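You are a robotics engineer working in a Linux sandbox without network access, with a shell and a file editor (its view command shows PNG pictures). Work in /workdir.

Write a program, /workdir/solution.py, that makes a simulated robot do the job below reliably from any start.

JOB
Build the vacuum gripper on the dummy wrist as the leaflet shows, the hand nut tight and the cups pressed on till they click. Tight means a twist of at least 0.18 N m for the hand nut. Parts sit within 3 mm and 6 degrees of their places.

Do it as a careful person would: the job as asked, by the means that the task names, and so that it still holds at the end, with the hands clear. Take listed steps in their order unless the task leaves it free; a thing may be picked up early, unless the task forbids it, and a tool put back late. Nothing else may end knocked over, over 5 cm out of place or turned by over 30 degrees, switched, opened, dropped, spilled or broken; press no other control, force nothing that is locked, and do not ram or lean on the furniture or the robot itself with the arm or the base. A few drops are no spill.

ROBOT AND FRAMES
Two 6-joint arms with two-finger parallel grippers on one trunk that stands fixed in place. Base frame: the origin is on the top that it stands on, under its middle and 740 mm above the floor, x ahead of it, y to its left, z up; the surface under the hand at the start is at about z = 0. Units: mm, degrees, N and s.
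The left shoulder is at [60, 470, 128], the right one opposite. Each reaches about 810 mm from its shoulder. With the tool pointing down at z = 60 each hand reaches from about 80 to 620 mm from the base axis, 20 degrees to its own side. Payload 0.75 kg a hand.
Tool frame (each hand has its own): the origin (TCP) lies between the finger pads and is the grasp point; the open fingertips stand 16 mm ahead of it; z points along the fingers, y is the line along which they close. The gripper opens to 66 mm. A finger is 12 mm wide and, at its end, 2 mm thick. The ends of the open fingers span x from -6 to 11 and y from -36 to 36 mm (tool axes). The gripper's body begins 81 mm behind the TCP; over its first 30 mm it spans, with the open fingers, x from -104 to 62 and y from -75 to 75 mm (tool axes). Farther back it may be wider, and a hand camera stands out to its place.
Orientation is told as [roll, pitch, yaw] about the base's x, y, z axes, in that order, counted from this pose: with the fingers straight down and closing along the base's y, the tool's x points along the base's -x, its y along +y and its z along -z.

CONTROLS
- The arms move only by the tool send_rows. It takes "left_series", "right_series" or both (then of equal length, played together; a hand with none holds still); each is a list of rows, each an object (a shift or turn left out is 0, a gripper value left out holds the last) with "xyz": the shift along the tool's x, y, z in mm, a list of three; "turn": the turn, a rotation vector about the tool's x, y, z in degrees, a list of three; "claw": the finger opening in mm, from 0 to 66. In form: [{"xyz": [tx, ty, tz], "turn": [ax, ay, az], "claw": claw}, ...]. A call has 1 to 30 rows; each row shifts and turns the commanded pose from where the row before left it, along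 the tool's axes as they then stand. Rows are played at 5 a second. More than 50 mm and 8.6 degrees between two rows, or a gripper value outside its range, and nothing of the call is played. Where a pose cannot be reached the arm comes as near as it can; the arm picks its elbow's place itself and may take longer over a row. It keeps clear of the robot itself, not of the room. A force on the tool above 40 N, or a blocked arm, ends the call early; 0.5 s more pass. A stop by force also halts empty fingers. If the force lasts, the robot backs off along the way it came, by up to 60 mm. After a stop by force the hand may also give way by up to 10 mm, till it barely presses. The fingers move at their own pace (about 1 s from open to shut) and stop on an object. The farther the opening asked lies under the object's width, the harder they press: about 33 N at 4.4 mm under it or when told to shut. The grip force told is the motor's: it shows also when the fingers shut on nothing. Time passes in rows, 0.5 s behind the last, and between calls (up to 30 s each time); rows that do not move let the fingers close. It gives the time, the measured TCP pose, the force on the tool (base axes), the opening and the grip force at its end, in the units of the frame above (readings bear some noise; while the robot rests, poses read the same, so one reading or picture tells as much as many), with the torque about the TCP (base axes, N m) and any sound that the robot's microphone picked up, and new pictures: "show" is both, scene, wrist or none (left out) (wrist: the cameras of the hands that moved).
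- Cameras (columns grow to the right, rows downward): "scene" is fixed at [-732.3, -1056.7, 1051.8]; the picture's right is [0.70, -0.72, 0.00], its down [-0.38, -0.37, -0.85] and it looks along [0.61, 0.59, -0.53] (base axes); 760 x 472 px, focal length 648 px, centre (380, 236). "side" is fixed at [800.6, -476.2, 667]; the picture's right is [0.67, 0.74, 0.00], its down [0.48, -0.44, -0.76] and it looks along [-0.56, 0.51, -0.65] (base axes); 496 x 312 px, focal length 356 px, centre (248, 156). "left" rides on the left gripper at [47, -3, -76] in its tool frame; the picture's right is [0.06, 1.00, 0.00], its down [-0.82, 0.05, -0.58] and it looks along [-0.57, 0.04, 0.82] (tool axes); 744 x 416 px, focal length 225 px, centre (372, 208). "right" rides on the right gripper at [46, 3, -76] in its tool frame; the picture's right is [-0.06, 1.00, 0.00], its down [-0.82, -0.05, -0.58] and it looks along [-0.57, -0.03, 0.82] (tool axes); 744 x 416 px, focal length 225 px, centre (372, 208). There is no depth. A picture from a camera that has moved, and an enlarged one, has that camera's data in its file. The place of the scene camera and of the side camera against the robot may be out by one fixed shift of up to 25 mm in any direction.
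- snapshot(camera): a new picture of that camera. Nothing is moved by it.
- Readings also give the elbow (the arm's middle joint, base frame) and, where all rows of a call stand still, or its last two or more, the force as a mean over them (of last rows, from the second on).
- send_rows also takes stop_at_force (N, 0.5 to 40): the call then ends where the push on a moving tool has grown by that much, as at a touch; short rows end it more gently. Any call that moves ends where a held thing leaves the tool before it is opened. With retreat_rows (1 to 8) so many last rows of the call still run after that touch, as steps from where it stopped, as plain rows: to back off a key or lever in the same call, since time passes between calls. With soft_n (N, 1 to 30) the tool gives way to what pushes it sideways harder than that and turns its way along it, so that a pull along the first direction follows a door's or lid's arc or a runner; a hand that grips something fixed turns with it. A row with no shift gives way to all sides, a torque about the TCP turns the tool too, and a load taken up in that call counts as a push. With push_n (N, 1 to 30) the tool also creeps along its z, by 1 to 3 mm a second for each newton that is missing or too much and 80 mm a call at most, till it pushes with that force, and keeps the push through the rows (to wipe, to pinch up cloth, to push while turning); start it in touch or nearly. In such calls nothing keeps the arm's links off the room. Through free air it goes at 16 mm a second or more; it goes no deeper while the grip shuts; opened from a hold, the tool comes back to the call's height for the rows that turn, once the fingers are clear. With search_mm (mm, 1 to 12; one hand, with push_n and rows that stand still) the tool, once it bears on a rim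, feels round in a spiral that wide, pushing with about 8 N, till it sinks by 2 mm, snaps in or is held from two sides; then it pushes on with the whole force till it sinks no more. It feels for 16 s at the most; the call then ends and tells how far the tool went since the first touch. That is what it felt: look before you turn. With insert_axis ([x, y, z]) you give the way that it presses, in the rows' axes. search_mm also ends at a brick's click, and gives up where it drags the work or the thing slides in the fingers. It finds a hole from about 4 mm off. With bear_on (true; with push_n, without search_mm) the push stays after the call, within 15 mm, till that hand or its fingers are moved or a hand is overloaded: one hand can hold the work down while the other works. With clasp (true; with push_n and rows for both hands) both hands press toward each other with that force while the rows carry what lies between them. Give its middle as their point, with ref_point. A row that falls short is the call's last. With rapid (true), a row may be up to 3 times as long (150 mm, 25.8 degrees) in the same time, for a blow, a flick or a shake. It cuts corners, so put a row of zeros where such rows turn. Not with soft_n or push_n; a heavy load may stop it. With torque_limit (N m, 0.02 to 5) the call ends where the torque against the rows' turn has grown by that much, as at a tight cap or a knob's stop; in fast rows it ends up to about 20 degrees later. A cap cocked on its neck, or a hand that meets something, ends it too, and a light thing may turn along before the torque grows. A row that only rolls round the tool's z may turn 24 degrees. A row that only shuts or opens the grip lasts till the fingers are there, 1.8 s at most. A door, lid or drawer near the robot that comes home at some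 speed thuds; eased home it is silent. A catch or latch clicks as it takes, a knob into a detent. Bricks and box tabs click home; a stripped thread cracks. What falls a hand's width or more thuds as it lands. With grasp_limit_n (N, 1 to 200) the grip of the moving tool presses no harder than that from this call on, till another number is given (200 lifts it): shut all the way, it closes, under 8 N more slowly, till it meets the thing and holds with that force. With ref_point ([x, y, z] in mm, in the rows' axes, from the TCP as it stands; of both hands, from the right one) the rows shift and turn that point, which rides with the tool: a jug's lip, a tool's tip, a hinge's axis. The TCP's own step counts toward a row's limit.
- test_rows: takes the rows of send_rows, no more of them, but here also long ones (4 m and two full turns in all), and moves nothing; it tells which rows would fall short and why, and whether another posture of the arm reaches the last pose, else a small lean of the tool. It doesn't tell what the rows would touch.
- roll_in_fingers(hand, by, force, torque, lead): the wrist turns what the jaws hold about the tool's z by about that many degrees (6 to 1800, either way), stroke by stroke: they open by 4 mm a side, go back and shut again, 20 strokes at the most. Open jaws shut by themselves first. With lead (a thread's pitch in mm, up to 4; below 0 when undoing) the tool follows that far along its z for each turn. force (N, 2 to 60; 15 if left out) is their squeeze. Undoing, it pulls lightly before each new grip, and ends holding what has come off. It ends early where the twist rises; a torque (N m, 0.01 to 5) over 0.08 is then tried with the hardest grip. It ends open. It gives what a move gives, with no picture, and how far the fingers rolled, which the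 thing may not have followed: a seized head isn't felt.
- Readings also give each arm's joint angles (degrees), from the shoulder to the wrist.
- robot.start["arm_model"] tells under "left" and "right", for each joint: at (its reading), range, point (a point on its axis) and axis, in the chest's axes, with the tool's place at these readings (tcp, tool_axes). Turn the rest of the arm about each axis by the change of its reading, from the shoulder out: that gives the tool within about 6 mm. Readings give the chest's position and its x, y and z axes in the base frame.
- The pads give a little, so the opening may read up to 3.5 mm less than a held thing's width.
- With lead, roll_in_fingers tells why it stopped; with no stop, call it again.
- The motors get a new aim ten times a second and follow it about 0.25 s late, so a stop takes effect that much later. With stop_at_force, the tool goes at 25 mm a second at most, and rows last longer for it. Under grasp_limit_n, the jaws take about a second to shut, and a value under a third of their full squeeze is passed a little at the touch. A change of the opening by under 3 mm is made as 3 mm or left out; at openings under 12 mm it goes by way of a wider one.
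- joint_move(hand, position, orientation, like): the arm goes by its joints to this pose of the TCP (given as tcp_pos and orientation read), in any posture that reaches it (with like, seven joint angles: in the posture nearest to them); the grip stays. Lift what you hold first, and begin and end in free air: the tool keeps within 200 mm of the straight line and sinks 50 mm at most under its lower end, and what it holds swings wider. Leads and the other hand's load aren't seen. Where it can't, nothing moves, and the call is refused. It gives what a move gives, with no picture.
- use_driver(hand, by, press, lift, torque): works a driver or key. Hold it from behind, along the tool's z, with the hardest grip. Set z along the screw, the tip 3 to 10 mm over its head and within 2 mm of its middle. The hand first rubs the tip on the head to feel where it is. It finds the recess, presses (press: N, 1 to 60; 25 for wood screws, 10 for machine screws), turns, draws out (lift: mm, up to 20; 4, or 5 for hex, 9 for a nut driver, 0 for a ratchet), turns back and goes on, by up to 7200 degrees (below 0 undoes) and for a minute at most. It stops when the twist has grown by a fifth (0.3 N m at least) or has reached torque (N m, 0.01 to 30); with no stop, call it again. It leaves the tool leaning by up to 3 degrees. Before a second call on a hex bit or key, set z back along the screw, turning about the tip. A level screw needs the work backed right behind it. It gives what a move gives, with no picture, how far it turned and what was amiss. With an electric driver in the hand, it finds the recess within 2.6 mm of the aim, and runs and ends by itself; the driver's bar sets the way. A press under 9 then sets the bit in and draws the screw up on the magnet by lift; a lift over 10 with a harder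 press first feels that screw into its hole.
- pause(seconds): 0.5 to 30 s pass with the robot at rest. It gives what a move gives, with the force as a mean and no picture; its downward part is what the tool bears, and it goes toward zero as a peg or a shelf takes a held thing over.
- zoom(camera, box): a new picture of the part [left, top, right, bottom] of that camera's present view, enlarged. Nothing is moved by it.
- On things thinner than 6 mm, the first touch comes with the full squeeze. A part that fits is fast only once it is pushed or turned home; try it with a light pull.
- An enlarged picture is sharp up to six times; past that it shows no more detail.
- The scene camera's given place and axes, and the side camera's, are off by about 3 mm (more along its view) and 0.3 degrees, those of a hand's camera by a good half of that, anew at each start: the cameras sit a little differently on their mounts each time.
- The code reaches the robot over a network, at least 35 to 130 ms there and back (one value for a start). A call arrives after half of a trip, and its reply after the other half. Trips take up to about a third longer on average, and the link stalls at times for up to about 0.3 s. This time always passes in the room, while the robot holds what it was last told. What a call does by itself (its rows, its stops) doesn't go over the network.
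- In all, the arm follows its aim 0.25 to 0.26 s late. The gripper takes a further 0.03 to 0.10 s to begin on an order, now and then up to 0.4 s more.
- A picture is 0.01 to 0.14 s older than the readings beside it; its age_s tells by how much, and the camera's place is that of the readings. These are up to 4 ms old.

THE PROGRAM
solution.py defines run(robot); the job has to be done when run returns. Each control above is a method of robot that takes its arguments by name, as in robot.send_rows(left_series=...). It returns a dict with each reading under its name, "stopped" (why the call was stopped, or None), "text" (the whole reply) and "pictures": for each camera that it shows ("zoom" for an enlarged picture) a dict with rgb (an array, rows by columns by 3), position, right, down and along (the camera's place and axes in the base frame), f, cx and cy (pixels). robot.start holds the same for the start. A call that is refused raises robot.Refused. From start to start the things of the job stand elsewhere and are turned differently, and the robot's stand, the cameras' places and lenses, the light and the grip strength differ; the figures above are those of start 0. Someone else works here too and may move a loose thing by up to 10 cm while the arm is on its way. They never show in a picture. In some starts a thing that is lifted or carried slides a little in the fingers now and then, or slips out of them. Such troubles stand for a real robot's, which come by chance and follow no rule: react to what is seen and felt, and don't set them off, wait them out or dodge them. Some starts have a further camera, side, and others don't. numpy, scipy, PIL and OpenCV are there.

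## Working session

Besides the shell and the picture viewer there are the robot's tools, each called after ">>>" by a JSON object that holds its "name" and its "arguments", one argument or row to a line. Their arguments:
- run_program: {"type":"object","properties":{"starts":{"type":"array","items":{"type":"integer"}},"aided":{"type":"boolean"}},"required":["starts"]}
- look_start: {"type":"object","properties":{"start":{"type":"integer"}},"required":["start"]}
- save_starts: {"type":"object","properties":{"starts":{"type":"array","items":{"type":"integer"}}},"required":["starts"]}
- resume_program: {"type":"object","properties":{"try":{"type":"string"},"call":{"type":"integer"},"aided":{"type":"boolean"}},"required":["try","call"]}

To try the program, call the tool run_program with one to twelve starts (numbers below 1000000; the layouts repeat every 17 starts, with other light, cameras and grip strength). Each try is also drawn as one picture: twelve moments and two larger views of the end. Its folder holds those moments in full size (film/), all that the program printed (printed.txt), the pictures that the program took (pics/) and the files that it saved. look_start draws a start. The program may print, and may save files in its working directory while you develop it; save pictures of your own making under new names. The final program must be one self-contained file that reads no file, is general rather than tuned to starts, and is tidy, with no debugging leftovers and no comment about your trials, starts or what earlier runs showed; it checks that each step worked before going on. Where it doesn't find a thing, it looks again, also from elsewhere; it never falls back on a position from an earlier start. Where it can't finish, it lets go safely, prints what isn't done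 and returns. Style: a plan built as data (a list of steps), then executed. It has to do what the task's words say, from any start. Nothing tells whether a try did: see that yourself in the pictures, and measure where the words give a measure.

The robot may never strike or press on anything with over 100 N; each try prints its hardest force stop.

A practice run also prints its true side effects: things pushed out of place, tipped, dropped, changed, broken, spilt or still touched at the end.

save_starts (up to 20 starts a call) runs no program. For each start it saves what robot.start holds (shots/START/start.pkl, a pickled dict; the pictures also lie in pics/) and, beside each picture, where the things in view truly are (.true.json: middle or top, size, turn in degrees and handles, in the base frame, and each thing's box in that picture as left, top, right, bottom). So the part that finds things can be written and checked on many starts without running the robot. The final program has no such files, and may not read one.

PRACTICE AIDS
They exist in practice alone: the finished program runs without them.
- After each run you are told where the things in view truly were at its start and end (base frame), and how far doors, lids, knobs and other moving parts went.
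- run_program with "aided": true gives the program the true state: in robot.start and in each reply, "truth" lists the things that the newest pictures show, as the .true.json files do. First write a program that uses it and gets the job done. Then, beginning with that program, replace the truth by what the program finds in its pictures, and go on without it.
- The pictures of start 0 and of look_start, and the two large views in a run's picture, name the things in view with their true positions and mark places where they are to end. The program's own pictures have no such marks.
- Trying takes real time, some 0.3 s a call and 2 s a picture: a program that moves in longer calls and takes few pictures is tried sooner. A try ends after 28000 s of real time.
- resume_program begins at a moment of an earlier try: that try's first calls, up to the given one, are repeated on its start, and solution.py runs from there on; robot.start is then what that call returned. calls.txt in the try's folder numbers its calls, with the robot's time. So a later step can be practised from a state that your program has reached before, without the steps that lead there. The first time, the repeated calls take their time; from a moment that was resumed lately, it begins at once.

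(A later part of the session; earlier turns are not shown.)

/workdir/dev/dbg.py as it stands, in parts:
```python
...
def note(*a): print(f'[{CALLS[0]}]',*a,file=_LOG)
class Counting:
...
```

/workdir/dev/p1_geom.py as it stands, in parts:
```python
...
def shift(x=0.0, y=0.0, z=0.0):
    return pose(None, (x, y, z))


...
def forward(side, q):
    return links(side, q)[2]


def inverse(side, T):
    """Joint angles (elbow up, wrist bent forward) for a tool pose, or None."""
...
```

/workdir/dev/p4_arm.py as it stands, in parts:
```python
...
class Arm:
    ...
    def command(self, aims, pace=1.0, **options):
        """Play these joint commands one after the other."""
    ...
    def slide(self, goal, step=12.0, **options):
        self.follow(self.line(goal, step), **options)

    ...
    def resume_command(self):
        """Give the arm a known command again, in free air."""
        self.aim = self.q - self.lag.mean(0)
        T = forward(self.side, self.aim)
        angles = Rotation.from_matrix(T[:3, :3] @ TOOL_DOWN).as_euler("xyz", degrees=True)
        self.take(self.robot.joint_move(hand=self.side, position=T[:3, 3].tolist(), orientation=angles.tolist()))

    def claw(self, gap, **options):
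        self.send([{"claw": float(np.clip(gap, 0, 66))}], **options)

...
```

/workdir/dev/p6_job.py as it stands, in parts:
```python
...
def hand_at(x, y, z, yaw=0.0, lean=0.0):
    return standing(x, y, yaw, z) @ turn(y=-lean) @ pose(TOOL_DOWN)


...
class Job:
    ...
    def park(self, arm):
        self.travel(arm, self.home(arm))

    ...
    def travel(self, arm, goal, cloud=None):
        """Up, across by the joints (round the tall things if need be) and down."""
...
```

```bash
cd /workdir; cat dev/p5_eyes.py dev/p6_job.py
```

```text
# ---------------------------------------------------------------- finding things

# hue (degrees) and strength of each colour, counted from the table's own
COLOURS = {"green": (135, 190, 0.4, 9), "brass": (67, 92, 0.5, 9), "orange": (25, 64, 0.55, 9),
           "red": (-20, 16, 0.4, 9), "blue": (-150, -108, 0.42, 9), "grey": (-150, -60, 0.08, 0.4)}
GOOD_FIT = 0.6


def chroma(view):
    logs = np.log(view.smooth + 12)
    return logs[..., :2] - logs[..., 1:]


def on_level(view, pixels, z):
    """Where the lines of sight through these pixels come down to that height."""
    rays = view.rays(pixels) @ view.T[:3, :3].T
    return view.T[:3, 3] + rays * ((z - view.T[2, 3]) / np.minimum(rays[..., 2:], -1e-3))


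def in_work_area(points):
    return (np.abs(points[..., 0] - 280) < 380) & (np.abs(points[..., 1]) < 640)


def hidden(view, points, others):
    hit = np.zeros(len(points), bool)
    for shape, X in others:
        hit |= shape.hides(apply(inv(X), points), apply(inv(X), view.T[:3, 3]), 1.0)
    return hit


def open_ground(view, others, stride=4):
    """A coarse mask of the pixels that look at the work area."""
    grid = np.stack(np.meshgrid(np.arange(0, view.w, stride), np.arange(0, view.h, stride)), -1) + (stride - 1) / 2
    points = on_level(view, grid.reshape(-1, 2), 0.0)
    free = (in_work_area(points) & ~hidden(view, points, others)).reshape(grid.shape[:2])
    return np.repeat(np.repeat(free, stride, 0), stride, 1)[:view.h, :view.w]


def table_tint(view, others):
    return np.median(chroma(view)[open_ground(view, others)], axis=0)


def colour_mask(view, tint, colour):
    a, b = np.moveaxis(chroma(view) - tint, 2, 0)
    low, high, weak, strong = COLOURS[colour]
    strength = np.hypot(a, b)
    hue = wrap(np.degrees(np.arctan2(b, a)) - (low + high) / 2)
    return (np.abs(hue) < (high - low) / 2) & (strength > weak) & (strength < strong)


def blobs(view, tint, kind, ground):
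    """Patches of a kind's colour and about its size, as points on the level of its middle."""
    mask = (colour_mask(view, tint, kind.colour) & ground).astype(np.uint8)
    if kind.colour == "grey":
        mask = cv2.morphologyEx(mask, cv2.MORPH_OPEN, np.ones((4, 4), np.uint8))
    count, labels = cv2.connectedComponents(cv2.morphologyEx(mask, cv2.MORPH_CLOSE, np.ones((3, 3), np.uint8)))
    edge = cv2.erode(ground.astype(np.uint8), np.ones((5, 5), np.uint8), borderValue=0) == 0
    for label in range(1, count):
        rows, columns = np.nonzero(labels == label)
        if len(rows) < 8:
            continue
        points = on_level(view, np.c_[columns, rows], kind.level + min(kind.shape.middle, 20))
        length = max(cv2.minAreaRect(points[:, :2].astype(np.float32))[1])
        least = 0.35 * min(kind.size) if kind.round else 0.6 * max(kind.size)
        if least < length < 1.5 * max(kind.size) + 30:
            yield points, not edge[rows, columns].any()


def guesses_from(kind, points):
    """Upright poses that might have given this patch."""
    (x, y), (a, b), angle = cv2.minAreaRect(points[:, :2].astype(np.float32))
    angle += 90 * (b > a)
    yaws = [0] if kind.round else angle + np.array([-4, 0, 4]) if kind.size[0] > 150 else range(0, 180, 9)
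    return [standing(x, y, yaw, kind.level) for yaw in yaws]


# ---------------------------------------------------------------- the job

CARRY_HEIGHT = 190.0
SURVEY = ((230, -24), (250, -8), (270, 9), (290, 26))


def hand_at(x, y, z, yaw=0.0, lean=0.0):
    return standing(x, y, yaw, z) @ turn(y=-lean) @ pose(TOOL_DOWN)


def raised(side, T, height):
    """The pose lifted by that height, the fingers leaning outward as far as the arm's reach asks for."""
    out = T[:3, 3] - SHOULDER[side]
    axis = unit(np.cross(out, UP))
    for lean in range(0, 46, 3):
        lifted = pose(rotation(axis * lean) @ T[:3, :3], T[:3, 3] + height * UP)
        q = inverse(side, lifted)
        if q is not None and q[2] > JOINT_RANGE[2, 0] + 4 and q[4] < JOINT_RANGE[4, 1]:
            return lifted
    return None


def clearance(T, gap, cloud):
    """The room that the hand has at this pose; its body needs more than the fingers."""
    near = apply(inv(T), cloud[np.abs(cloud - T[:3, 3] + 90 * T[:3, 2]).max(1) < 175])
    body = min(BODY.distance(near), apply(T, BODY.cloud)[:, 2].min())
    return min(hand_shape(round(gap)).distance(near), body - 5)


class Job:
    def __init__(self, robot):
        self.robot, self.reckoning = robot, Reckoning()
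        self.arms = [Arm(robot, side, self.reckoning) for side in ("left", "right")]
        self.things, self.mounted, self.wrist_found, self.leaflet = [], [], False, None
        self.tint, self.busy = {}, None

    # ------------------------------------------------------------ what stands where

    def build(self, mounted=None):
        """The dummy wrist with the parts on it, as one shape."""
        shape = Shape(25, 2.0).add(WRIST.shape)
        for kind, x, z in self.mounted if mounted is None else mounted:
            shape.add(kind.shape, x, z)
        return shape

    def landmark(self):
        """The part of the build that the next part has to fit, and what else may hide it."""
        top = [entry for entry in self.mounted if entry[0] is not ADAPTER]
        shape = Shape(80, 1.5).add(STUD) if top else Shape(40, 1.5).add(WRIST.shape)
        for kind, x, z in top:
            shape.add(kind.shape, x, z)
        return shape, [(kind.shape, self.seat(kind, x)) for kind, x, _ in self.mounted if not top]

    def scenery(self):
        return [(POLE, np.eye(4))] + ([(LEAFLET, self.leaflet)] if self.leaflet is not None else [])

    def obstacles(self, but=None, mounted=None):
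        clouds = [apply(X, shape.cloud) for shape, X in self.scenery()]
        clouds += [thing.cloud for thing in self.things if thing is not but]
        if self.wrist_found:
            clouds.append(apply(self.reckoning.wrist(), self.build(mounted).cloud))
        return np.vstack(clouds)

    def screens(self, arm, but=None):
        """What may hide a loose thing from this arm's camera."""
        others = [arm.hand()] + [(t.kind.shape, t.X) for t in self.things if t is not but and t.kind.round]
        return others + ([(self.build(), self.reckoning.wrist())] if self.wrist_found else [])

    # ------------------------------------------------------------ getting about

    def use(self, arm):
        """Make room for this arm."""
        if self.busy not in (None, arm):
            self.park(self.busy)
        self.busy = arm

    def home(self, arm):
        return hand_at(270, 0.85 * SHOULDER[arm.side][1], 280, -0.04 * SHOULDER[arm.side][1])

    def park(self, arm):
        self.travel(arm, self.home(arm))

    def climb(self, arm, T, step=18.0):
        """Poses from T straight up to the carrying height."""
        height = max(CARRY_HEIGHT - T[2, 3], 0)
        poses = [raised(arm.side, T, h) for h in np.linspace(0, height, math.ceil(height / step) + 1)[1:]]
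        return [T] + [P for P in poses if P is not None]

    def travel(self, arm, goal, cloud=None):
        """Up, across by the joints (round the tall things if need be) and down."""
        if np.linalg.norm((goal - arm.T)[:2, 3]) < 25 and apart(goal, arm.T)[1] < 15:
            return arm.slide(goal, 18.0)
        up = [arm.reading_for(T) for T in self.climb(arm, arm.T)]
        down = [arm.reading_for(T) for T in self.climb(arm, goal)[::-1]]
        tall = np.vstack([apply(X, shape.cloud) for shape, X in self.scenery()])
        offsets, best = self.reckoning.offsets(arm.side), None
        for pull in (0, 15, 30, 45):
            via = (up[-1] + down[0]) / 2 + pull * np.array([0, -1, 0.8, 0, 0.2, 0])
            across = [a + (b - a) * s for a, b in ((up[-1], via), (via, down[0])) for s in np.linspace(0, 1, 7)[1:]]
            room = min(self.room(arm, forward(arm.side, q + offsets), tall) for q in across[1:-2])
            if best is None or room > best[0]:
                best = room, via
            if room > 25:
                break
        arm.follow(up[1:] + [best[1]] + down, pace=0.9)

    def room(self, arm, T, cloud):
        room = clearance(T, arm.gap, cloud)
        if arm.held is not None:
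            room = min(room, arm.held.kind.shape.distance(apply(inv(T @ arm.in_hand), cloud)))
        return room

    # ------------------------------------------------------------ looking

    def fit_thing(self, arm, view, kind, guesses, reach, but=None, rough=False):
        """The best fit of an upright thing near these poses; a good one also corrects the reckoning."""
        spread = (reach, reach, 30, 8, 8, 8) if rough else (reach, reach, 5, 1.5, 1.5, 6)
        others = self.screens(arm, but)
        fit = locate(view, kind.shape, guesses, reach, spread, others)
        return fit

    def find_wrist(self, arm):
        """Find the dummy wrist from above, with a camera whose pose is still rough."""
        side = math.copysign(1, SHOULDER[arm.side][1])
        for x, lean in ((250, -2), (230, -18), (280, 14), (200, -30)):
            self.travel(arm, hand_at(x, side * 150, 300, 0, lean))
            view = arm.look()
            self.tint.setdefault(arm.side, table_tint(view, [arm.hand()]))
            ground = open_ground(view, [arm.hand()])
            found = []
            for points, _ in blobs(view, self.tint[arm.side], WRIST, ground):
                guesses = [shift(z=z) @ X for X in guesses_from(WRIST, points) for z in (-15, 10)]
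                found.append(locate(view, WRIST.shape, guesses, 25, (30, 30, 30, 6, 6, 8), [arm.hand()]))
            for rough in sorted(found, key=lambda f: -f.score)[:2]:
                close = arm.look(apply(rough.X, WRIST.shape.cloud), 15)
                fit = locate(close, WRIST.shape, [rough.X], 8, (20, 20, 30, 6, 6, 6), [arm.hand()])
                if fit.score < GOOD_FIT:
                    continue
                towards = self.reckoning.x[32] if self.wrist_found else 90
                fit.X = fit.X @ turn(z=180 * (abs(wrap(yaw_of(fit.X) - towards)) > 90))
                if not self.wrist_found:
                    self.reckoning.x[30:] = fit.X[0, 3], fit.X[1, 3], yaw_of(fit.X)
                if self.reckoning.observe(arm, close, WRIST.shape, fit):
                    self.wrist_found = True
                    return
        raise Trouble("the dummy wrist was not found")

    def sight_build(self, arm, view, reach=6.0, wide=1.0):
        """Fit the build in this picture and correct the reckoning by it; its pose, or None."""
        (shape, others), X = self.landmark(), self.reckoning.wrist()
        others += [arm.hand()] + ([(arm.held.kind.shape, arm.T @ arm.in_hand)] if arm.held else [])
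        fit = locate(view, shape, [X], reach, wide * np.array([4, 4, 3, 1, 1, 1]), others)
        if fit.score > GOOD_FIT and self.reckoning.observe(arm, view, shape, fit):
            return fit.X
        return None

    def calibrate(self):
        """Show each hand's camera the dummy wrist from several postures."""
        for arm in sorted(self.arms, key=lambda a: -abs(a.T[1, 3])):
            self.park(arm)
            arm.resume_command()
        for arm in self.arms:
            self.use(arm)
            self.find_wrist(arm)
            seen = 0
            for back, z, yaw, lean in ((60, 220, 0, 10), (30, 190, 70, 0), (30, 190, -70, 0), (90, 150, 0, 35),
                                       (0, 170, 0, 0)):
                at = self.reckoning.wrist()[:3, 3]
                out = unit((at - SHOULDER[arm.side]) * (1, 1, 0))
                heading = math.degrees(math.atan2(out[1], out[0]))
                T = raised(arm.side, hand_at(*(at - back * out)[:2], z, heading + yaw, lean), 0)
                if T is not None and posture(arm.side, T) is not None:
                    self.travel(arm, T)
                    view = arm.look(apply(self.reckoning.wrist(), WRIST.shape.cloud), 20)
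                    seen += self.sight_build(arm, view, 25, 3) is not None
            if seen < 2:
                raise Trouble("the dummy wrist was not seen well enough")

    def find_leaflet(self):
        guesses = [standing(x, y, yaw) for y in range(0, 351, 70) for x in range(380, 621, 40) for yaw in range(-24, 25, 8)]
        guesses += [standing(X[0, 3], -X[1, 3], yaw_of(X)) for X in guesses if X[1, 3]]
        for arm, y, lean in itertools.product(self.arms[::-1], (70, 200), (44, 34)):
            self.use(arm)
            self.travel(arm, hand_at(220, math.copysign(y, SHOULDER[arm.side][1]), 320, 0, lean))
            fit = locate(arm.look(), LEAFLET, guesses, 45, (40, 40, 6, 1, 1, 6), [arm.hand()], keep=6)
            if fit.score > 0.5:
                self.leaflet = standing(fit.X[0, 3], fit.X[1, 3], yaw_of(fit.X))
                return

    def known(self, kind, at):
        near = [t for t in self.things if t.kind is kind and np.linalg.norm((t.middle - at)[:2]) < 22 + kind.size[0] / 4]
        return near[0] if near else None

    def scan(self, arm, kinds):
        """Add the things of these kinds that this arm's camera sees from where it is."""
        view = arm.look()
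        ground = open_ground(view, [arm.hand(), (self.build(), self.reckoning.wrist())] + self.scenery())
        for kind in kinds:
            for points, whole in blobs(view, self.tint[arm.side], kind, ground):
                at = (points.min(0) + points.max(0)) / 2
                if any(self.known(other, at) for other in KINDS if other.colour == kind.colour) or kind.round and not whole:
                    continue
                guesses, reach = guesses_from(kind, points), 20 if whole else 45
                close = arm.look(apply(guesses[0], kind.shape.cloud), reach)
                fit = self.fit_thing(arm, close, kind, guesses, reach)
                if fit.score > (GOOD_FIT if whole else 0.75):
                    self.things.append(Thing(kind, fit.X))

    def survey(self, kinds=None):
        for arm in self.arms[::-1]:
            self.use(arm)
            for x, lean in SURVEY:
                self.travel(arm, hand_at(x, math.copysign(200, SHOULDER[arm.side][1]), 300, 0, lean))
                self.scan(arm, kinds or KINDS)

    # ------------------------------------------------------------ choosing a grip

    def best_hold(self, arm, kind, X, lean, cloud, rise):
        """The cheapest hand pose for a part at X that can go straight up by rise: cost, room, pose."""
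        options = []
        for spin in range(0, 360, 15 if kind.round else 180):
            T = X @ turn(z=spin) @ kind.grip(lean)
            low, high = posture(arm.side, T), posture(arm.side, shift(z=rise) @ T)
            if low is not None and high is not None:
                options.append((0.15 * max(42 - min(low[2], high[2]), 0) + 0.03 * abs(low[3]) + 0.006 * abs(low[5]), T))
        best, grip = (math.inf, -math.inf, None), inv(kind.grip(lean))
        cloud = cloud[np.abs(cloud - X[:3, 3] - 100 * UP).max(1) < 300]
        for cost, T in sorted(options, key=lambda option: option[0]):
            if cost > best[0]:
                break
            room = math.inf
            for P in self.climb(arm, T, 24.0):
                room = min(room, clearance(P, kind.opening, cloud))
                if room < 1:
                    break
            cost += 0.06 * max(14 - room, 0) ** 2
            if room >= 1 and cost < best[0]:
                best = cost, room, T
        return best

    def plan_move(self, thing, X, rise, mounted=None, leans=None):
        """The cheapest arm and grip that take a thing from where it is to X, or None."""
        kind, best = thing.kind, None
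        cloud = self.obstacles(thing, mounted)
        if kind.shape.distance(apply(inv(thing.X), cloud) * (1, 1, 0.1)) < 1:
            return None
        for lean in leans or (0, 10, -10, 20, -20, 28, -28, 36, -36):
            for arm in self.arms:
                cost = 0.05 * abs(lean)
                if best and cost > best.cost:
                    continue
                taking, room, pick = self.best_hold(arm, kind, thing.X, lean, cloud, 20)
                if pick is None or best and cost + taking > best.cost:
                    continue
                putting, _, place = self.best_hold(arm, kind, X, lean, cloud, rise)
                if place is not None and not (best and cost + taking + putting > best.cost):
                    best = Move(thing, arm, lean, pick, place, cost + taking + putting, room)
        return best

    def seat(self, kind, x):
        return self.reckoning.wrist() @ shift(x, 0, kind.seat)

    def plan_mount(self, thing, x, mounted=None):
        kind = thing.kind
        return self.plan_move(thing, self.seat(kind, x), kind.entry - kind.seat + 10, mounted, (0,) if kind is NUT else None)

    # ------------------------------------------------------------ taking a part

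    def recheck(self, arm, thing):
        """Look closely at a thing under the hand and correct its place; whether it is still there."""
        kind = thing.kind
        view = arm.look(thing.cloud, 14)
        guesses = [thing.X @ turn(z=a) for a in ((0,) if kind.round else (0, -3, 3))]
        fit = self.fit_thing(arm, view, kind, guesses, 14, thing)
        if fit.score < GOOD_FIT:
            return False
        free = refine([view], kind.shape, fit.X, (5, 5, 10, 4, 4, 4), self.screens(arm, thing), reaches=(0.7, 0.5))
        if free.score < GOOD_FIT or not self.reckoning.observe(arm, view, kind.shape, free, kind.level):
            return False
        middle = apply(free.X, (0, 0, kind.shape.middle))
        thing.X = standing(*middle[:2], yaw_of(free.X), middle[2] - kind.shape.middle)
        return True

    def take(self, move):
        arm, thing, kind = move.arm, move.thing, move.thing.kind
        in_hand = inv(move.pick) @ thing.X
        self.use(arm)
        arm.claw(kind.opening)
        self.travel(arm, raised(arm.side, move.pick, kind.size[2] - kind.grip_z + kind.grip_depth + 22))
        if not self.recheck(arm, thing):
            raise Trouble("the %s is no longer where it was" % kind.name)
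        grip = thing.X @ inv(in_hand)
        over = shift(z=8) @ grip
        arm.follow(arm.line(raised(arm.side, grip, arm.T[2, 3] - grip[2, 3] - 8))
                   + arm.line(over, 8.0, raised(arm.side, grip, arm.T[2, 3] - grip[2, 3] - 8)))
        arm.slide(grip, 4.0)
        arm.settle(grip, in_hand @ shift(z=kind.grip_z), (1.5, 1.5, 1.2, 1.2, 1.2, 2.0), 3)
        arm.in_hand = inv(arm.T) @ thing.X
        arm.claw(0)
        arm.held = thing
        if not kind.width - 6 < arm.gap < kind.width + 2:
            raise Trouble("the %s was not gripped" % kind.name)
        self.things.remove(thing)
        arm.slide(shift(z=15) @ arm.T, 5.0)

    def sight_held(self, arm):
        """Look how the part sits in the fingers; whether it was seen."""
        kind, X = arm.held.kind, arm.T @ arm.in_hand
        if kind.round:
            across = apply(inv(X), arm.T[:3, 3] + 100 * arm.T[:3, 1]) - apply(inv(X), arm.T[:3, 3])
            X = X @ turn(z=math.degrees(math.atan2(across[1], across[0])) - 90)
        view = arm.look(apply(X, kind.shape.cloud), 7)
        X = arm.T @ inv(arm.T) @ X
        fit = locate(view, kind.shape, [X], 6, (3, 2, 3, 1.5, 3, 1.5), [arm.hand()])
        if fit.score > GOOD_FIT:
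            arm.in_hand = inv(arm.T) @ fit.X
        return fit.score > GOOD_FIT

    def tool_for(self, arm, X, like):
        """The tool pose that brings the held part to X, spun about the part's axis to be near the pose like."""
        spin = yaw_of(inv(X) @ like @ arm.in_hand)
        return X @ turn(z=spin if arm.held.kind.round else 180 * round(spin / 180)) @ inv(arm.in_hand)

    def bring_over(self, move, x):
        """Carry the part over its place and line it up by sight; the tool's pose with the part seated."""
        arm, kind = move.arm, move.thing.kind
        lift = kind.entry - kind.seat
        view_from = shift(z=lift + 10) @ move.place
        if not kind.round:
            aside = self.reckoning.wrist()[:3, 1] * (kind.width / 2 + 38)
            view_from = raised(arm.side, shift(*aside * -np.sign(aside[0])) @ view_from, 0)
        self.travel(arm, view_from)
        if not self.sight_held(arm):
            raise Trouble("the %s was not seen in the hand" % kind.name)
        build = self.build()
        near = apply(self.reckoning.wrist(), build.cloud[np.abs(build.cloud[:, 0] - x) < 60])
        X = self.sight_build(arm, arm.look(near, 8))
        if X is None:
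            raise Trouble("the build was not seen")
        entry = apply(X, (x, 0, kind.entry))
        return self.tool_for(arm, standing(*entry[:2], yaw_of(X), entry[2] - lift), move.place)

    # ------------------------------------------------------------ putting a part down

    def let_go(self, arm, rise):
        opening = arm.held.kind.opening
        arm.relax()
        arm.claw(opening)
        arm.held = None
        arm.follow(arm.line(shift(z=10) @ arm.T, 5.0) + arm.line(raised(arm.side, arm.T, rise), 12.0, shift(z=10) @ arm.T))
        arm.resume_command()

    def set_down(self, move, X):
        """Stand the held part on the table at X."""
        arm, thing = move.arm, move.thing
        self.travel(arm, raised(arm.side, move.place, 30))
        if not self.sight_held(arm):
            raise Trouble("the %s was not seen in the hand" % thing.kind.name)
        goal = self.tool_for(arm, X, move.place)
        arm.slide(shift(z=9) @ goal, 5.0)
        arm.settle(shift(z=8) @ goal, arm.in_hand, (4, 4, 2, 1, 1, 3), 3)
        arm.feel([{}] * 4, push_n=3)
        thing.X = standing(*(arm.T @ arm.in_hand)[:2, 3], yaw_of(arm.T @ arm.in_hand))
        self.things.append(thing)
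        self.let_go(arm, thing.kind.size[2] + 15)
        if not self.recheck(arm, thing):
            raise Trouble("the %s does not stand where it was put" % thing.kind.name)

    def shift_aside(self, thing, x):
        """Move a part to a bare spot from which it can be taken to its place later on."""
        kind = thing.kind
        cloud = self.obstacles(thing, COMPLETE)
        cloud = cloud[cloud[:, 2] < 150, :2]
        spots = np.array(list(itertools.product(range(120, 421, 20), range(-360, 361, 20))), float)
        room = cKDTree(cloud).query(spots)[0] - kind.size[0] / 2
        wrist = self.reckoning.wrist()[:2, 3]
        cost = (np.linalg.norm(spots - thing.X[:2, 3], axis=1) + np.linalg.norm(spots - wrist, axis=1)
                + 8 * np.maximum(60 - room, 0))
        for k in [k for k in np.argsort(cost) if room[k] > 25][:120:3]:
            there = Thing(kind, standing(*spots[k], yaw_of(thing.X)))
            self.things.remove(thing)
            onward = self.plan_mount(there, x, before(kind, x))
            self.things.append(thing)
            move = onward and onward.room > 10 and self.plan_move(thing, there.X, 20)
            if move:
                self.take(move)
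                return self.set_down(move, there.X)
        raise Trouble("no spot was found for the %s" % kind.name)

    def clear_site(self):
        """Move away the small parts that the build would come to overhang or crowd."""
        for thing in [t for t in self.things if t.kind.round]:
            cloud = np.vstack([apply(self.reckoning.wrist(), self.build().cloud)])
            local = apply(inv(self.reckoning.wrist()), thing.middle)
            if abs(local[0]) < 125 + thing.kind.size[0] / 2 and abs(local[1]) < 32 + thing.kind.size[0] / 2:
                self.shift_aside(thing, 0.0 if thing.kind is NUT else math.copysign(47, local[0]))

    # ------------------------------------------------------------ fitting a part

    def height(self, arm, goal):
        """How far the held part is above its seat."""
        return (arm.T @ arm.in_hand)[2, 3] - (goal @ arm.in_hand)[2, 3]

    def mount(self, kind, x):
        moves = [self.plan_mount(thing, x) for thing in self.things if thing.kind is kind]
        if not any(moves):
            self.shift_aside(next(thing for thing in self.things if thing.kind is kind), x)
            moves = [self.plan_mount(thing, x) for thing in self.things if thing.kind is kind]
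        move = min((m for m in moves if m), key=lambda m: m.cost)
        arm, lift = move.arm, kind.entry - kind.seat
        self.take(move)
        goal = self.bring_over(move, x)
        arm.slide(shift(z=lift + 9) @ goal)
        arm.slide(shift(z=lift + 5) @ goal, 2.0)
        arm.settle(shift(z=lift + 4) @ goal, arm.in_hand, (0.8, 0.8, 2.0, 0.8, 0.8, 0.8), 5)
        self.finish(arm, kind, x, goal)

    def finish(self, arm, kind, x, goal):
        arm.feel([{}] * 3, push_n=12, search_mm=3)
        self.let_go(arm, kind.entry - kind.seat + 25)
        self.mounted.append((kind, x, kind.seat))


Move = collections.namedtuple("Move", "thing arm lean pick place cost room")
ORDER = ([(ADAPTER, 0.0), (MANIFOLD, 0.0)] + [(STEM, x) for x in SOCKETS] + [(STRIP, 0.0), (NUT, 0.0)]
         + [(CUP, x) for x in SOCKETS])
COMPLETE = [(kind, x, kind.seat) for kind, x in ORDER]


def before(kind, x):
    """The parts that are on when this one's turn comes."""
    return COMPLETE[:ORDER.index((kind, x))]
```

```bash
cd /workdir; cat dev/dbg.py dev/x8.py dev/x9.py dev/show.py dev/build.sh dev/py dev/lib.py
```

```text
# ---- development only
import pickle,time,traceback,os
np.set_printoptions(precision=2,suppress=True,linewidth=200)
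_LOG=open('log.txt','w',buffering=1); VIEWS=[]; CALLS=[0]
def note(*a): print(f'[{CALLS[0]}]',*a,file=_LOG)
class Counting:
    def __init__(s,robot,n=0): s._r=robot; s.start=robot.start; s.Refused=robot.Refused; CALLS[0]=n
    def __getattr__(s,name):
        f=getattr(s._r,name)
        def g(**k):
            r=f(**k); CALLS[0]+=1
            if name not in('zoom','snapshot'):
                extra=[l for l in r.get('text','').split('\n') if l and not l.startswith(('left','right','chest','time','truth','picture'))]
                extra+=[f'{a}: {b}' for a,b in r.items() if not a.startswith(('left','right','chest','time','truth','picture','text','stopped')) and not any(l.startswith(a) for l in extra)]
                if extra or name not in('send_rows','joint_move') or len(k)>1:
                    note('  ',name,{a:b for a,b in k.items() if 'series' not in a and a not in('position','orientation','insert_axis')},'t',r.get('time'),' / '.join(extra).replace('; the commanded pose is now the measured one',' [cmd=meas]'))
            return r
        return g
def xyz(X): return '(%.1f %.1f %.1f | %.1f tilt %.1f)'%(*X[:3,3],yaw_of(X),angle_between(X[:3,2],UP))
_look=Arm.look
def look(s,*a,**k):
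    v=_look(s,*a,**k); v.n=CALLS[0]
    VIEWS.append(dict(n=CALLS[0],h=s.side,q=v.q,jpg=cv2.imencode('.webp',v.rgb,[cv2.IMWRITE_WEBP_QUALITY,101])[1],f=v.f,centre=v.centre,T=v.T,tool=s.T,gap=s.gap,fits=[])); v.rec=VIEWS[-1]
    return v
Arm.look=look
_locate=locate
def shape_name(sh):
    for k in KINDS+(WRIST,):
        if k.shape is sh: return k.name
    return 'leaflet' if sh is globals().get('LEAFLET') else 'build'
def locate(view,shape,guesses,*a,**k):
    f=_locate(view,shape,guesses,*a,**k); d=twist(inv(guesses[0])@f.X)
    note('   fit',shape_name(shape),'score %.2f n %d'%(f.score,f.count),xyz(f.X),'moved',d.round(1),'sd',None if f.covariance is None else np.sqrt(np.diag(f.covariance)).round(2))
    if hasattr(view,'rec'):
        others=a[2] if len(a)>2 else k.get('others',())
        view.rec['fits'].append((shape_name(shape),f.score,inv(view.T)@f.X,seen_edges(view,shape,f.X,others,shape.step)[1].astype(np.float32)))
    return f
_observe=Reckoning.observe
def observe(s,arm,view,shape,fit,level=None):
    b=arm.T; ok=_observe(s,arm,view,shape,fit,level)
    note('   obs',arm.side,'ok' if ok else 'REJECTED','chi %.1f'%s.chi,'tool moved',(arm.T-b)[:3,3].round(1),'dq',s.offsets(arm.side).round(1),'cam',s.mount_shift(arm.side)[:3,3].round(1),'wrist',s.x[30:].round(1))
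    return ok
Reckoning.observe=observe
def finish(robot):
    pickle.dump((robot.start.get('truth'),VIEWS),open('views.pkl','wb'))
BYNAME={k.name:k for k in KINDS}
def save(job,name):
    st=dict(n=CALLS[0],K=dict(job.reckoning.__dict__),things=[(t.kind.name,t.X) for t in job.things],mounted=[(k.name,x,z) for k,x,z in job.mounted],
      job={k:v for k,v in job.__dict__.items() if k not in('robot','reckoning','arms','things','mounted','busy')},busy=job.busy and job.busy.side,
      arms=[({k:v for k,v in a.__dict__.items() if k not in('robot','reckoning','held','reply','picture')},a.held and (a.held.kind.name,a.held.X)) for a in job.arms])
    pickle.dump(st,open(f'state_{name}.pkl','wb')); note('STATE',name)
def restore(robot,st):
    job=Job.__new__(Job); job.robot=robot; job.reckoning=Reckoning(); job.reckoning.__dict__.update(st['K']); job.__dict__.update(st['job'])
    job.things=[Thing(BYNAME[k],X) for k,X in st['things']]; job.mounted=[(BYNAME[k],x,z) for k,x,z in st['mounted']]; job.arms=[]
    for d,held in st['arms']:
        a=Arm.__new__(Arm); a.__dict__.update(d); a.robot,a.reckoning,a.held=robot,job.reckoning,held and Thing(BYNAME[held[0]],held[1]); job.arms.append(a)
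    job.busy=next((a for a in job.arms if a.side==st['busy']),None); CALLS[0]=st['n']
    return job
def where(arm,goal,frame,tag=''):
    d=twist(inv(goal@frame)@arm.T@frame)
    note('  ',tag,'off',d.round(2),'F',arm.force.round(1),'lag',(arm.q-arm.aim).round(2),'gap',arm.gap)
_take=Job.take
def take(s,m):
    note('TAKE',m.thing.kind.name,m.arm.side,'lean',m.lean,'cost %.1f room %.1f'%(m.cost,m.room),xyz(m.thing.X),'q',inverse(m.arm.side,m.pick).round(0),inverse(m.arm.side,m.place).round(0)); _take(s,m); note('   gap',m.arm.gap)
Job.take=take
_settle=Arm.settle
def settle(s,goal,frame,*a,**k):
    n=CALLS[0]; r=_settle(s,goal,frame,*a,**k); where(s,goal,frame,'settled %s in %d'%(r,CALLS[0]-n)); return r
Arm.settle=settle
_feel=Arm.feel
def feel(s,*a,**k):
    T=s.T; r=_feel(s,*a,**k); F=s.in_hand if s.held else np.eye(4); note('   felt',((s.T@F)-(T@F))[:3,3].round(1),'at',xyz(s.T@F),'F',s.force,'gap',s.gap); return r
Arm.feel=feel
def run(robot):
    robot=Counting(robot); job=Job(robot)
    try:
        job.calibrate(); job.find_leaflet(); job.survey()
        for t in job.things: note(t.kind.name,xyz(t.X))
        save(job,'clear'); job.clear_site()
        for kind,x in ORDER[:7]:
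            save(job,f'{kind.name}{x:.0f}'); job.mount(kind,x)
        save(job,'end')
        job.busy.look()
    except Exception: note(traceback.format_exc()); print('EXC')
    finish(robot)
def run(robot):
    robot=Counting(robot); job=restore(robot,pickle.load(open('/workdir/runs/014_start0/state_manifold0_over.pkl','rb')))
    arm=job.busy; F=arm.in_hand; goal=job.tool_for(arm,job.seat(MANIFOLD,0),arm.T)
    try:
      for k,(dx,dy) in enumerate(((0,0),(1.5,0),(0,-2),(-2,2))):
        arm.slide(shift(dx,dy,52)@goal); arm.slide(shift(dx,dy,45)@goal,3); where(arm,goal,F,'START')
        t=arm.reply['time']
        r=arm.send([{}]*3,push_n=10,search_mm=3,insert_axis=(arm.T[:3,:3].T@-UP).tolist()); where(arm,goal,F,'after %.1f s'%(r['time']-t)); note(r['text'][:500] if k==0 else r['text'][:260])
        if k==0: note(list(r))
        r=arm.send([{}]*3); where(arm,goal,F,'rest')
        arm.aim=arm.q-arm.lag.mean(0); h=(inv(goal@F)@arm.T@F)[2,3]
        arm.slide(shift(z=62-h)@arm.T,4,free=False); where(arm,goal,F,'out')
        t=arm.reply['time']; arm.resume_command(); where(arm,goal,F,'resumed %.1f s'%(arm.reply['time']-t))
    except Exception: note(traceback.format_exc())
    finish(robot)
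from dev.lib import *
run=glob.glob(f'runs/{sys.argv[1]}*')[0]; T,V=views_of(run); ns=sys.argv[2:]; raw='raw' in ns; w=next((int(a[1:]) for a in ns if a[0]=='w'),744); ns=[a for a in ns if a[0].isdigit()]
sel=[]
for a in ns:
    lo,hi=(a.split('-')*2)[:2]; sel+=[n for n in V if int(lo)<=n<=int(hi)]
mont([overlay(V[n],[] if raw else None) for n in sel],'pics/a.png',max(1,min(len(sel),1500//w)),w); print(sel)
#!/bin/bash
# usage: build.sh [extra files]  -> solution.py
cd /workdir; cat dev/p[0-9]_*.py "$@" > solution.py; python3 -m py_compile solution.py && wc -l solution.py
#!/bin/bash
cd /workdir; PYTHONPATH=$PYTHONPATH:/workdir exec python3 "$@"
import glob,json,pickle,os,sys
for _f in sorted(glob.glob('/workdir/dev/p[0-9]_*.py')): exec(compile(open(_f).read(),_f,'exec'))
np.set_printoptions(precision=2,suppress=True,linewidth=170)
def load(f):
    p=json.load(open(f.replace('.png','.json'))); p['rgb']=cv2.imread(f)[:,:,::-1]; return View(p)
def draw(view,items,scale=1,step=1.0,img=None):
    "items: (shape, T_cam_obj)"
    if img is None: img=cv2.resize(view.rgb[:,:,::-1],None,fx=scale,fy=scale,interpolation=cv2.INTER_CUBIC).copy()
    for sh,T in items:
        P,_=sh.outline(inv(T)[:3,3],step); C=apply(T,P); ok=C[:,2]>5
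        for s2,T2 in items: ok&=~s2.hides(apply(inv(T2),C),inv(T2)[:3,3])
        for u,v in (view.project(C[ok])+.5)*scale-.5:
            if abs(u)<1e4 and abs(v)<1e4: cv2.circle(img,(int(u*16),int(v*16)),10,(255,0,255),-1,cv2.LINE_AA,4)
    return img
from dev.mont import mont
def view_of(l):
    T=l['T']; v=View(dict(rgb=l['rgb'],f=l['f'],cx=l['centre'][0]+.5,cy=l['centre'][1]+.5,right=T[:3,0],down=T[:3,1],along=T[:3,2],position=T[:3,3])); v.q=l['q']; return v
def views_of(run):
    T,V=pickle.load(open(run+'/views.pkl','rb')); out={}
    for l in V:
        l['rgb']=cv2.imdecode(l['jpg'],1); out[l['n']]=l
    return T,out
def overlay(l,fits=None):
    im=np.ascontiguousarray(l['rgb'][:,:,::-1])
    for i,(name,score,X,px) in enumerate(l['fits'] if fits is None else fits):
        for u,v in px: cv2.circle(im,(int(u*16),int(v*16)),9,[(255,0,255),(0,255,255),(255,255,0)][i%3],-1,cv2.LINE_AA,4)
    cv2.putText(im,f"{l['n']} {l['h']} "+' '.join(f'{f[0]}:{f[1]:.2f}' for f in l['fits'][:5]),(4,408),0,.5,(0,255,0),1)
    return im
```

View /workdir/start0/pics/000_scene.png

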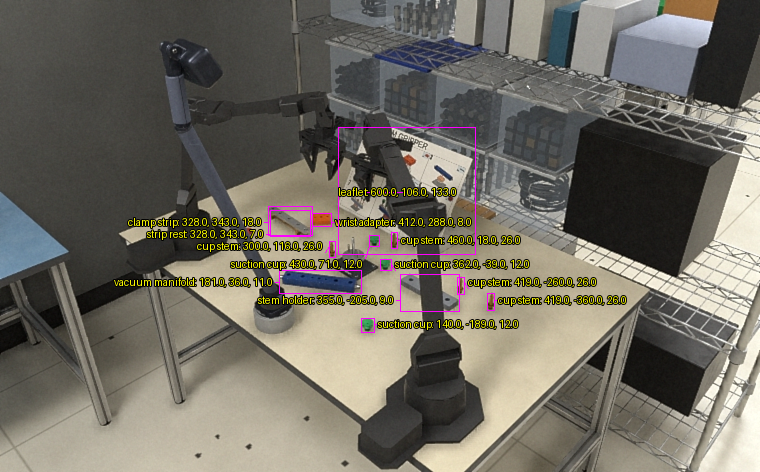

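```bash
cd /workdir; ls runs runs/017_start0 pics shots | head -120; sed -n '/STATE stem87/,$p' runs/017_start0/log.txt | cut -c1-260
```

```text
pics:
a.png
b.png
cal_adapter.png
cal_cup.png
cal_manifold.png
cal_nut.png
cal_stem.png
cal_strip.png
cal_wrist.png
fing.png
hand.png
lay.png
m.png
s0.png
scene_0.png
scene_9.png
side_0.png
side_9.png

runs:
002_start16
003_start16
004_start0
005_start0
006_start12
006_start2
006_start3
006_start5
007_start0
007_start12
007_start7
008_start0
008_start12
009_start6
010_start6
011_start0
012_start104
012_start107
012_start111
012_start115
012_start116
012_start117
013_start0
013_start104
014_start0
015_start0
016_start0
017_start0

runs/017_start0:
calls.txt
film
film.png
log.txt
pics
printed.txt
solution.py
state_adapter0.pkl
state_clear.pkl
state_manifold0.pkl
state_stem-47.pkl
state_stem-87.pkl
state_stem47.pkl
state_stem87.pkl
views.pkl

shots:
0
1
10
11
12
13
14
15
16
2
3
4
5
6
7
8
9
[130] STATE stem87
[130] TAKE stem left lean 0 cost 1.7 room 26.0 (219.1 160.5 0.3 | -59.8 tilt 0.0) q [-63.  10. 117.   0.  54.  -3.] [-56.  17.  91.   0.  72.   4.]
[133]    fit stem score 0.81 n 189 (220.8 158.8 0.8 | -59.7 tilt 0.3) moved [ 2.3  0.6  0.6  0.1 -0.3  0.1] sd [0.13 0.23 0.44 0.09 0.14 6.  ]
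[133]    obs left ok chi 0.4 tool moved [-0.6  0.6 -0.7] dq [ 0.1 -0.1  0.3 -0.7  0.8 -1.1] cam [-0.1  0.7 -0.4] wrist [301.7  28.9  90. ]
[136]    settled True in 1 off [ 0.35 -0.32  0.68 -0.05 -0.27  0.13] F [ 0.1 -0.3  1.2] lag [-0.09  0.    0.33 -0.05 -0.39 -0.28] gap 23.8
[138]    gap 8.4
[140]    fit stem score 0.83 n 96 (301.9 116.6 87.7 | -60.0 tilt 0.6) moved [ 0.2  0.2 -0.2  0.2 -0.2  0. ] sd [0.15 0.03 0.33 0.07 0.17 1.5 ]
[141]    fit build score 0.87 n 147 (301.3 29.1 -0.3 | 89.9 tilt 0.3) moved [ 0.1  0.4 -0.3  0.2 -0.1 -0.1] sd [0.1  0.23 0.71 0.24 0.27 0.14]
[141]    obs left ok chi 0.3 tool moved [ 0.1 -0.   0.2] dq [ 0.1 -0.2  0.3 -0.7  0.8 -1.1] cam [-0.1  0.7 -0.5] wrist [301.7  29.   89.9]
[144]    settled True in 1 off [-0.52 -0.41 -0.73 -0.04  0.48 -0.  ] F [0.  0.4 0.8] lag [-0.1   0.2   0.1   0.01 -0.19 -0.21] gap 8.4
[145]    send_rows {'push_n': 12, 'search_mm': 3} t 234.3 the left tool went since the first touch: [1.4, 2.2, -1.2]
[145]    felt [  1.4   1.4 -18.5] at (302.7 117.6 64.7 | -62.4 tilt 1.3) F [-3.8 -4.8  5.6] gap 8.4
[149]    joint_move {'hand': 'left'} t 239.0 
[149] STATE stem47
[149] TAKE stem right lean 20 cost 4.4 room 26.5 (416.5 -261.1 -1.9 | 0.0 tilt 0.2) q [ 30.  10. 119.  -0.  30.   1.] [ 63.  40.  56.  10.  67. -29.]
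[153]    fit stem score 0.87 n 212 (416.3 -260.9 0.8 | 0.2 tilt 0.4) moved [-0.3  0.3  2.7  0.1 -0.1  0.1] sd [0.17 0.11 0.37 0.12 0.16 6.  ]
[153]    obs right ok chi 0.5 tool moved [-0.5 -0.5 -0.8] dq [ 0.5  0.1 -0.1 -1.9  1.4 -2.1] cam [-0.7  0.5  0.4] wrist [301.8  29.   89.9]
[158]    settled False in 3 off [-0.07 -1.28 -2.56  0.08  0.09  0.25] F [ 3.9  1.8 -1.6] lag [ 0.08  1.43  0.06 -0.58 -0.02  0.54] gap 24.4
[160]    gap 8.4
[162]    fit stem score 0.87 n 151 (301.6 75.5 80.1 | 89.5 tilt 0.6) moved [ 0.1 -1.6 -0.5  0.5 -1.4 -0.8] sd [0.19 0.03 0.19 0.09 0.26 1.5 ]
[163]    fit build score 0.89 n 179 (301.6 27.6 0.1 | 88.8 tilt 0.4) moved [-1.3  0.3  0.1  0.1  0.4 -1.1] sd [0.21 0.07 0.36 0.25 0.31 0.12]
[163]    obs right ok chi 6.4 tool moved [-0.8  0.8  0.3] dq [ 0.6  0.1 -0.2 -2.   1.4 -2.4] cam [-0.6  0.5  0.4] wrist [301.5  29.1  89.6]
[169]    settled True in 4 off [ 0.45 -0.55 -1.34 -0.19 -0.03  0.31] F [-0.6 -0.2 -1.9] lag [-0.    2.38 -0.21  0.04  0.56 -0.38] gap 8.4
[170]    send_rows {'push_n': 12, 'search_mm': 3} t 288.7 the right tool went since the first touch: [-0.8, 0.2, -1.0]
[170]    felt [ 1.2  4.5 -4.3] at (303.7 80.9 78.4 | 88.7 tilt 3.2) F [ 1.7  5.  12. ] gap 8.4
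[174]    joint_move {'hand': 'right'} t 293.0 
[174] STATE stem-47
[174] TAKE stem right lean 0 cost 1.7 room 63.6 (415.6 -361.5 -1.6 | -0.1 tilt 0.3) q [ 17.  13. 112.  -0.  55.   2.] [62. 34. 63.  0. 82.  2.]
[177]    fit stem score 0.82 n 190 (415.0 -360.9 0.9 | -0.0 tilt 0.1) moved [-0.6  0.5  2.5  0.1  0.2  0.1] sd [0.12 0.15 0.39 0.09 0.15 6.  ]
[177]    obs right ok chi 0.2 tool moved [-0.5 -0.4 -0.8] dq [ 0.6  0.1 -0.  -2.   1.4 -2.2] cam [-0.6  0.5  0.5] wrist [301.4  29.   89.5]
[180]    settled True in 1 off [-0.07 -0.07 -0.79  0.15  0.13 -0.17] F [0.3 0.  1.5] lag [-0.12  0.35 -0.03 -0.12  0.25  0.02] gap 24.4
[182]    gap 8.4
[184]    fit stem score 0.77 n 79 (303.0 -16.9 88.5 | 59.3 tilt 1.9) moved [ 2.  -0.9  1.2  0.1 -2.3 -0.2] sd [0.23 0.05 0.53 0.14 0.27 1.5 ]
[185]    fit build score 0.86 n 221 (301.0 27.5 -0.9 | 89.3 tilt 0.4) moved [-1.5  0.4 -0.9  0.   0.4 -0.3] sd [0.11 0.2  1.09 0.33 0.78 0.15]
[185]    obs right ok chi 0.8 tool moved [0.3 0.7 0.6] dq [ 0.6  0.1 -0.1 -2.   1.2 -2.3] cam [-0.7  0.5  0.4] wrist [301.3  29.   89.4]
[189]    settled True in 2 off [-0.26 -0.74 -1.37  0.13  0.09 -0.1 ] F [ 2.6  4.2 -1.4] lag [ 0.02  2.02  0.35 -0.37  0.1  -0.04] gap 8.4
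[190]    send_rows {'push_n': 12, 'search_mm': 3} t 335.9 the right tool went since the first touch: [-0.8, -0.8, -2.0]
[190]    felt [ -0.    2.8 -16.4] at (301.3 -15.8 66.3 | 59.4 tilt 2.5) F [ 0.   2.1 14.4] gap 8.4
[194]    joint_move {'hand': 'right'} t 340.1 
[194] STATE stem-87
[194] Traceback (most recent call last):
  File "solution.py", line 1362, in run
    save(job,f'{kind.name}{x:.0f}'); job.mount(kind,x)
                                     ~~~~~~~~~^^^^^^^^
  File "solution.py", line 1254, in mount
    self.shift_aside(next(thing for thing in self.things if thing.kind is kind), x)
                     ~~~~^^^^^^^^^^^^^^^^^^^^^^^^^^^^^^^^^^^^^^^^^^^^^^^^^^^^^^
StopIteration
```

```bash
cd /workdir; cat > dev/x10.py <<'EOF'
def run(robot):
    robot=Counting(robot); job=Job(robot); D=[]
    def rec(tag,arm):
        r=arm.reply; D.append((tag,arm.side,arm.aim.copy(),arm.q.copy(),np.array(r[arm.side+'_contact_force']),np.array(r[arm.side+'_ft_torque']),np.array(r[arm.side+'_joint angles']),r['time']))
    rng=np.random.default_rng(0)
    try:
        for arm in sorted(job.arms,key=lambda a:-abs(a.T[1,3])): job.park(arm); arm.resume_command()
        arm=job.arms[1]
        for name,T in (('near',hand_at(300,-200,130,40,0)),('far',hand_at(300,60,130,60,20))):
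            job.travel(arm,T); arm.resume_command()
            for dither in (0,1):
                C=forward(arm.side,arm.aim)
                for dz in [-2.0]*12+[2.0]*12:
                    C=shift(z=dz)@C; a=inverse(arm.side,C)
                    arm.command([a]+([a+(0,0,0,0,0,0.9),a] if dither else [a,a])); rec(f'{name} d{dither}',arm)
            base=arm.aim.copy()
            for j in range(6):
                for s in (0.25,0.5,0.75,1,1.5,2,1.5,1,0.5,0,-0.5,-1,-0.5,0):
                    a=base+np.eye(6)[j]*s*(1.5 if j==1 else 1); arm.command([a,a+(0,0,0,0,0,0.9),a]); rec(f'{name} j{j}',arm)
        # press on the table
        arm.claw(0)
        job.travel(arm,hand_at(230,-130,40,60,0)); arm.slide(hand_at(230,-130,22,60,0),4)
        C=forward(arm.side,arm.aim)
        for k in range(24):
            C=shift(z=-4)@C; a=inverse(arm.side,C); arm.command([a,a+(0,0,0,0,0,0.9),a]); rec('press',arm)
            if np.linalg.norm(arm.force)>30: break
        for _ in range(k+4):
            C=shift(z=4)@C; a=inverse(arm.side,C); arm.command([a,a+(0,0,0,0,0,0.9),a]); rec('unpress',arm)
    except Exception: note(traceback.format_exc()); print('EXC')
    pickle.dump(D,open('D.pkl','wb'))
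EOF
dev/build.sh dev/dbg.py dev/x10.py
```

```text
1384 solution.py
```

>>> {"name": "run_program", "arguments": {
  "starts": [0]
}}

```text
start 0: the program ran to its end; ended at 349 s after 288 calls; force stops 0; side effects: none; picture: runs/018_start0/film.png
truly, at the start (base frame, mm): wrist adapter middle [412.0, 288.0, 8.0], turned 140.0 degrees; vacuum manifold middle [181.0, 36.0, 11.0], turned -58.0 degrees; cup stem middle [300.0, 116.0, 26.0], turned 91.0 degrees; cup stem middle [419.0, -260.0, 26.0], turned 11.0 degrees; cup stem middle [460.0, 18.0, 26.0], turned 150.0 degrees; cup stem middle [419.0, -360.0, 26.0], turned 84.0 degrees; clamp strip middle [328.0, 343.0, 18.0], turned -94.0 degrees; hand nut middle [201.0, 388.0, 9.0], turned -151.0 degrees; suction cup middle [430.0, 71.0, 12.0], turned 102.0 degrees; suction cup middle [140.0, -189.0, 12.0], turned -1.0 degrees; suction cup middle [362.0, -39.0, 12.0], turned -64.0 degrees; suction cup middle [433.0, -138.0, 12.0], turned -120.0 degrees; stem holder middle [355.0, -205.0, 9.0], turned -90.0 degrees; strip rest middle [328.0, 343.0, 7.0], turned -94.0 degrees; leaflet middle [600.0, 106.0, 133.0], turned -92.0 degrees
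truly, at the end (base frame, mm): wrist adapter middle [412.0, 288.0, 8.0], turned 140.0 degrees; vacuum manifold middle [181.0, 36.0, 11.0], turned -58.0 degrees; cup stem middle [300.0, 116.0, 26.0], turned 91.0 degrees; cup stem middle [419.0, -260.0, 26.0], turned 11.0 degrees; cup stem middle [460.0, 18.0, 26.0], turned 150.0 degrees; cup stem middle [419.0, -360.0, 26.0], turned 84.0 degrees; clamp strip middle [328.0, 343.0, 18.0], turned -94.0 degrees; hand nut middle [201.0, 388.0, 9.0], turned -151.0 degrees; suction cup middle [430.0, 71.0, 12.0], turned 102.0 degrees; suction cup middle [140.0, -189.0, 12.0], turned -1.0 degrees; suction cup middle [362.0, -39.0, 12.0], turned -64.0 degrees; suction cup middle [433.0, -138.0, 12.0], turned -120.0 degrees; stem holder middle [355.0, -205.0, 9.0], turned -90.0 degrees; strip rest middle [328.0, 343.0, 7.0], turned -94.0 degrees; leaflet middle [600.0, 106.0, 133.0], turned -92.0 degrees
```

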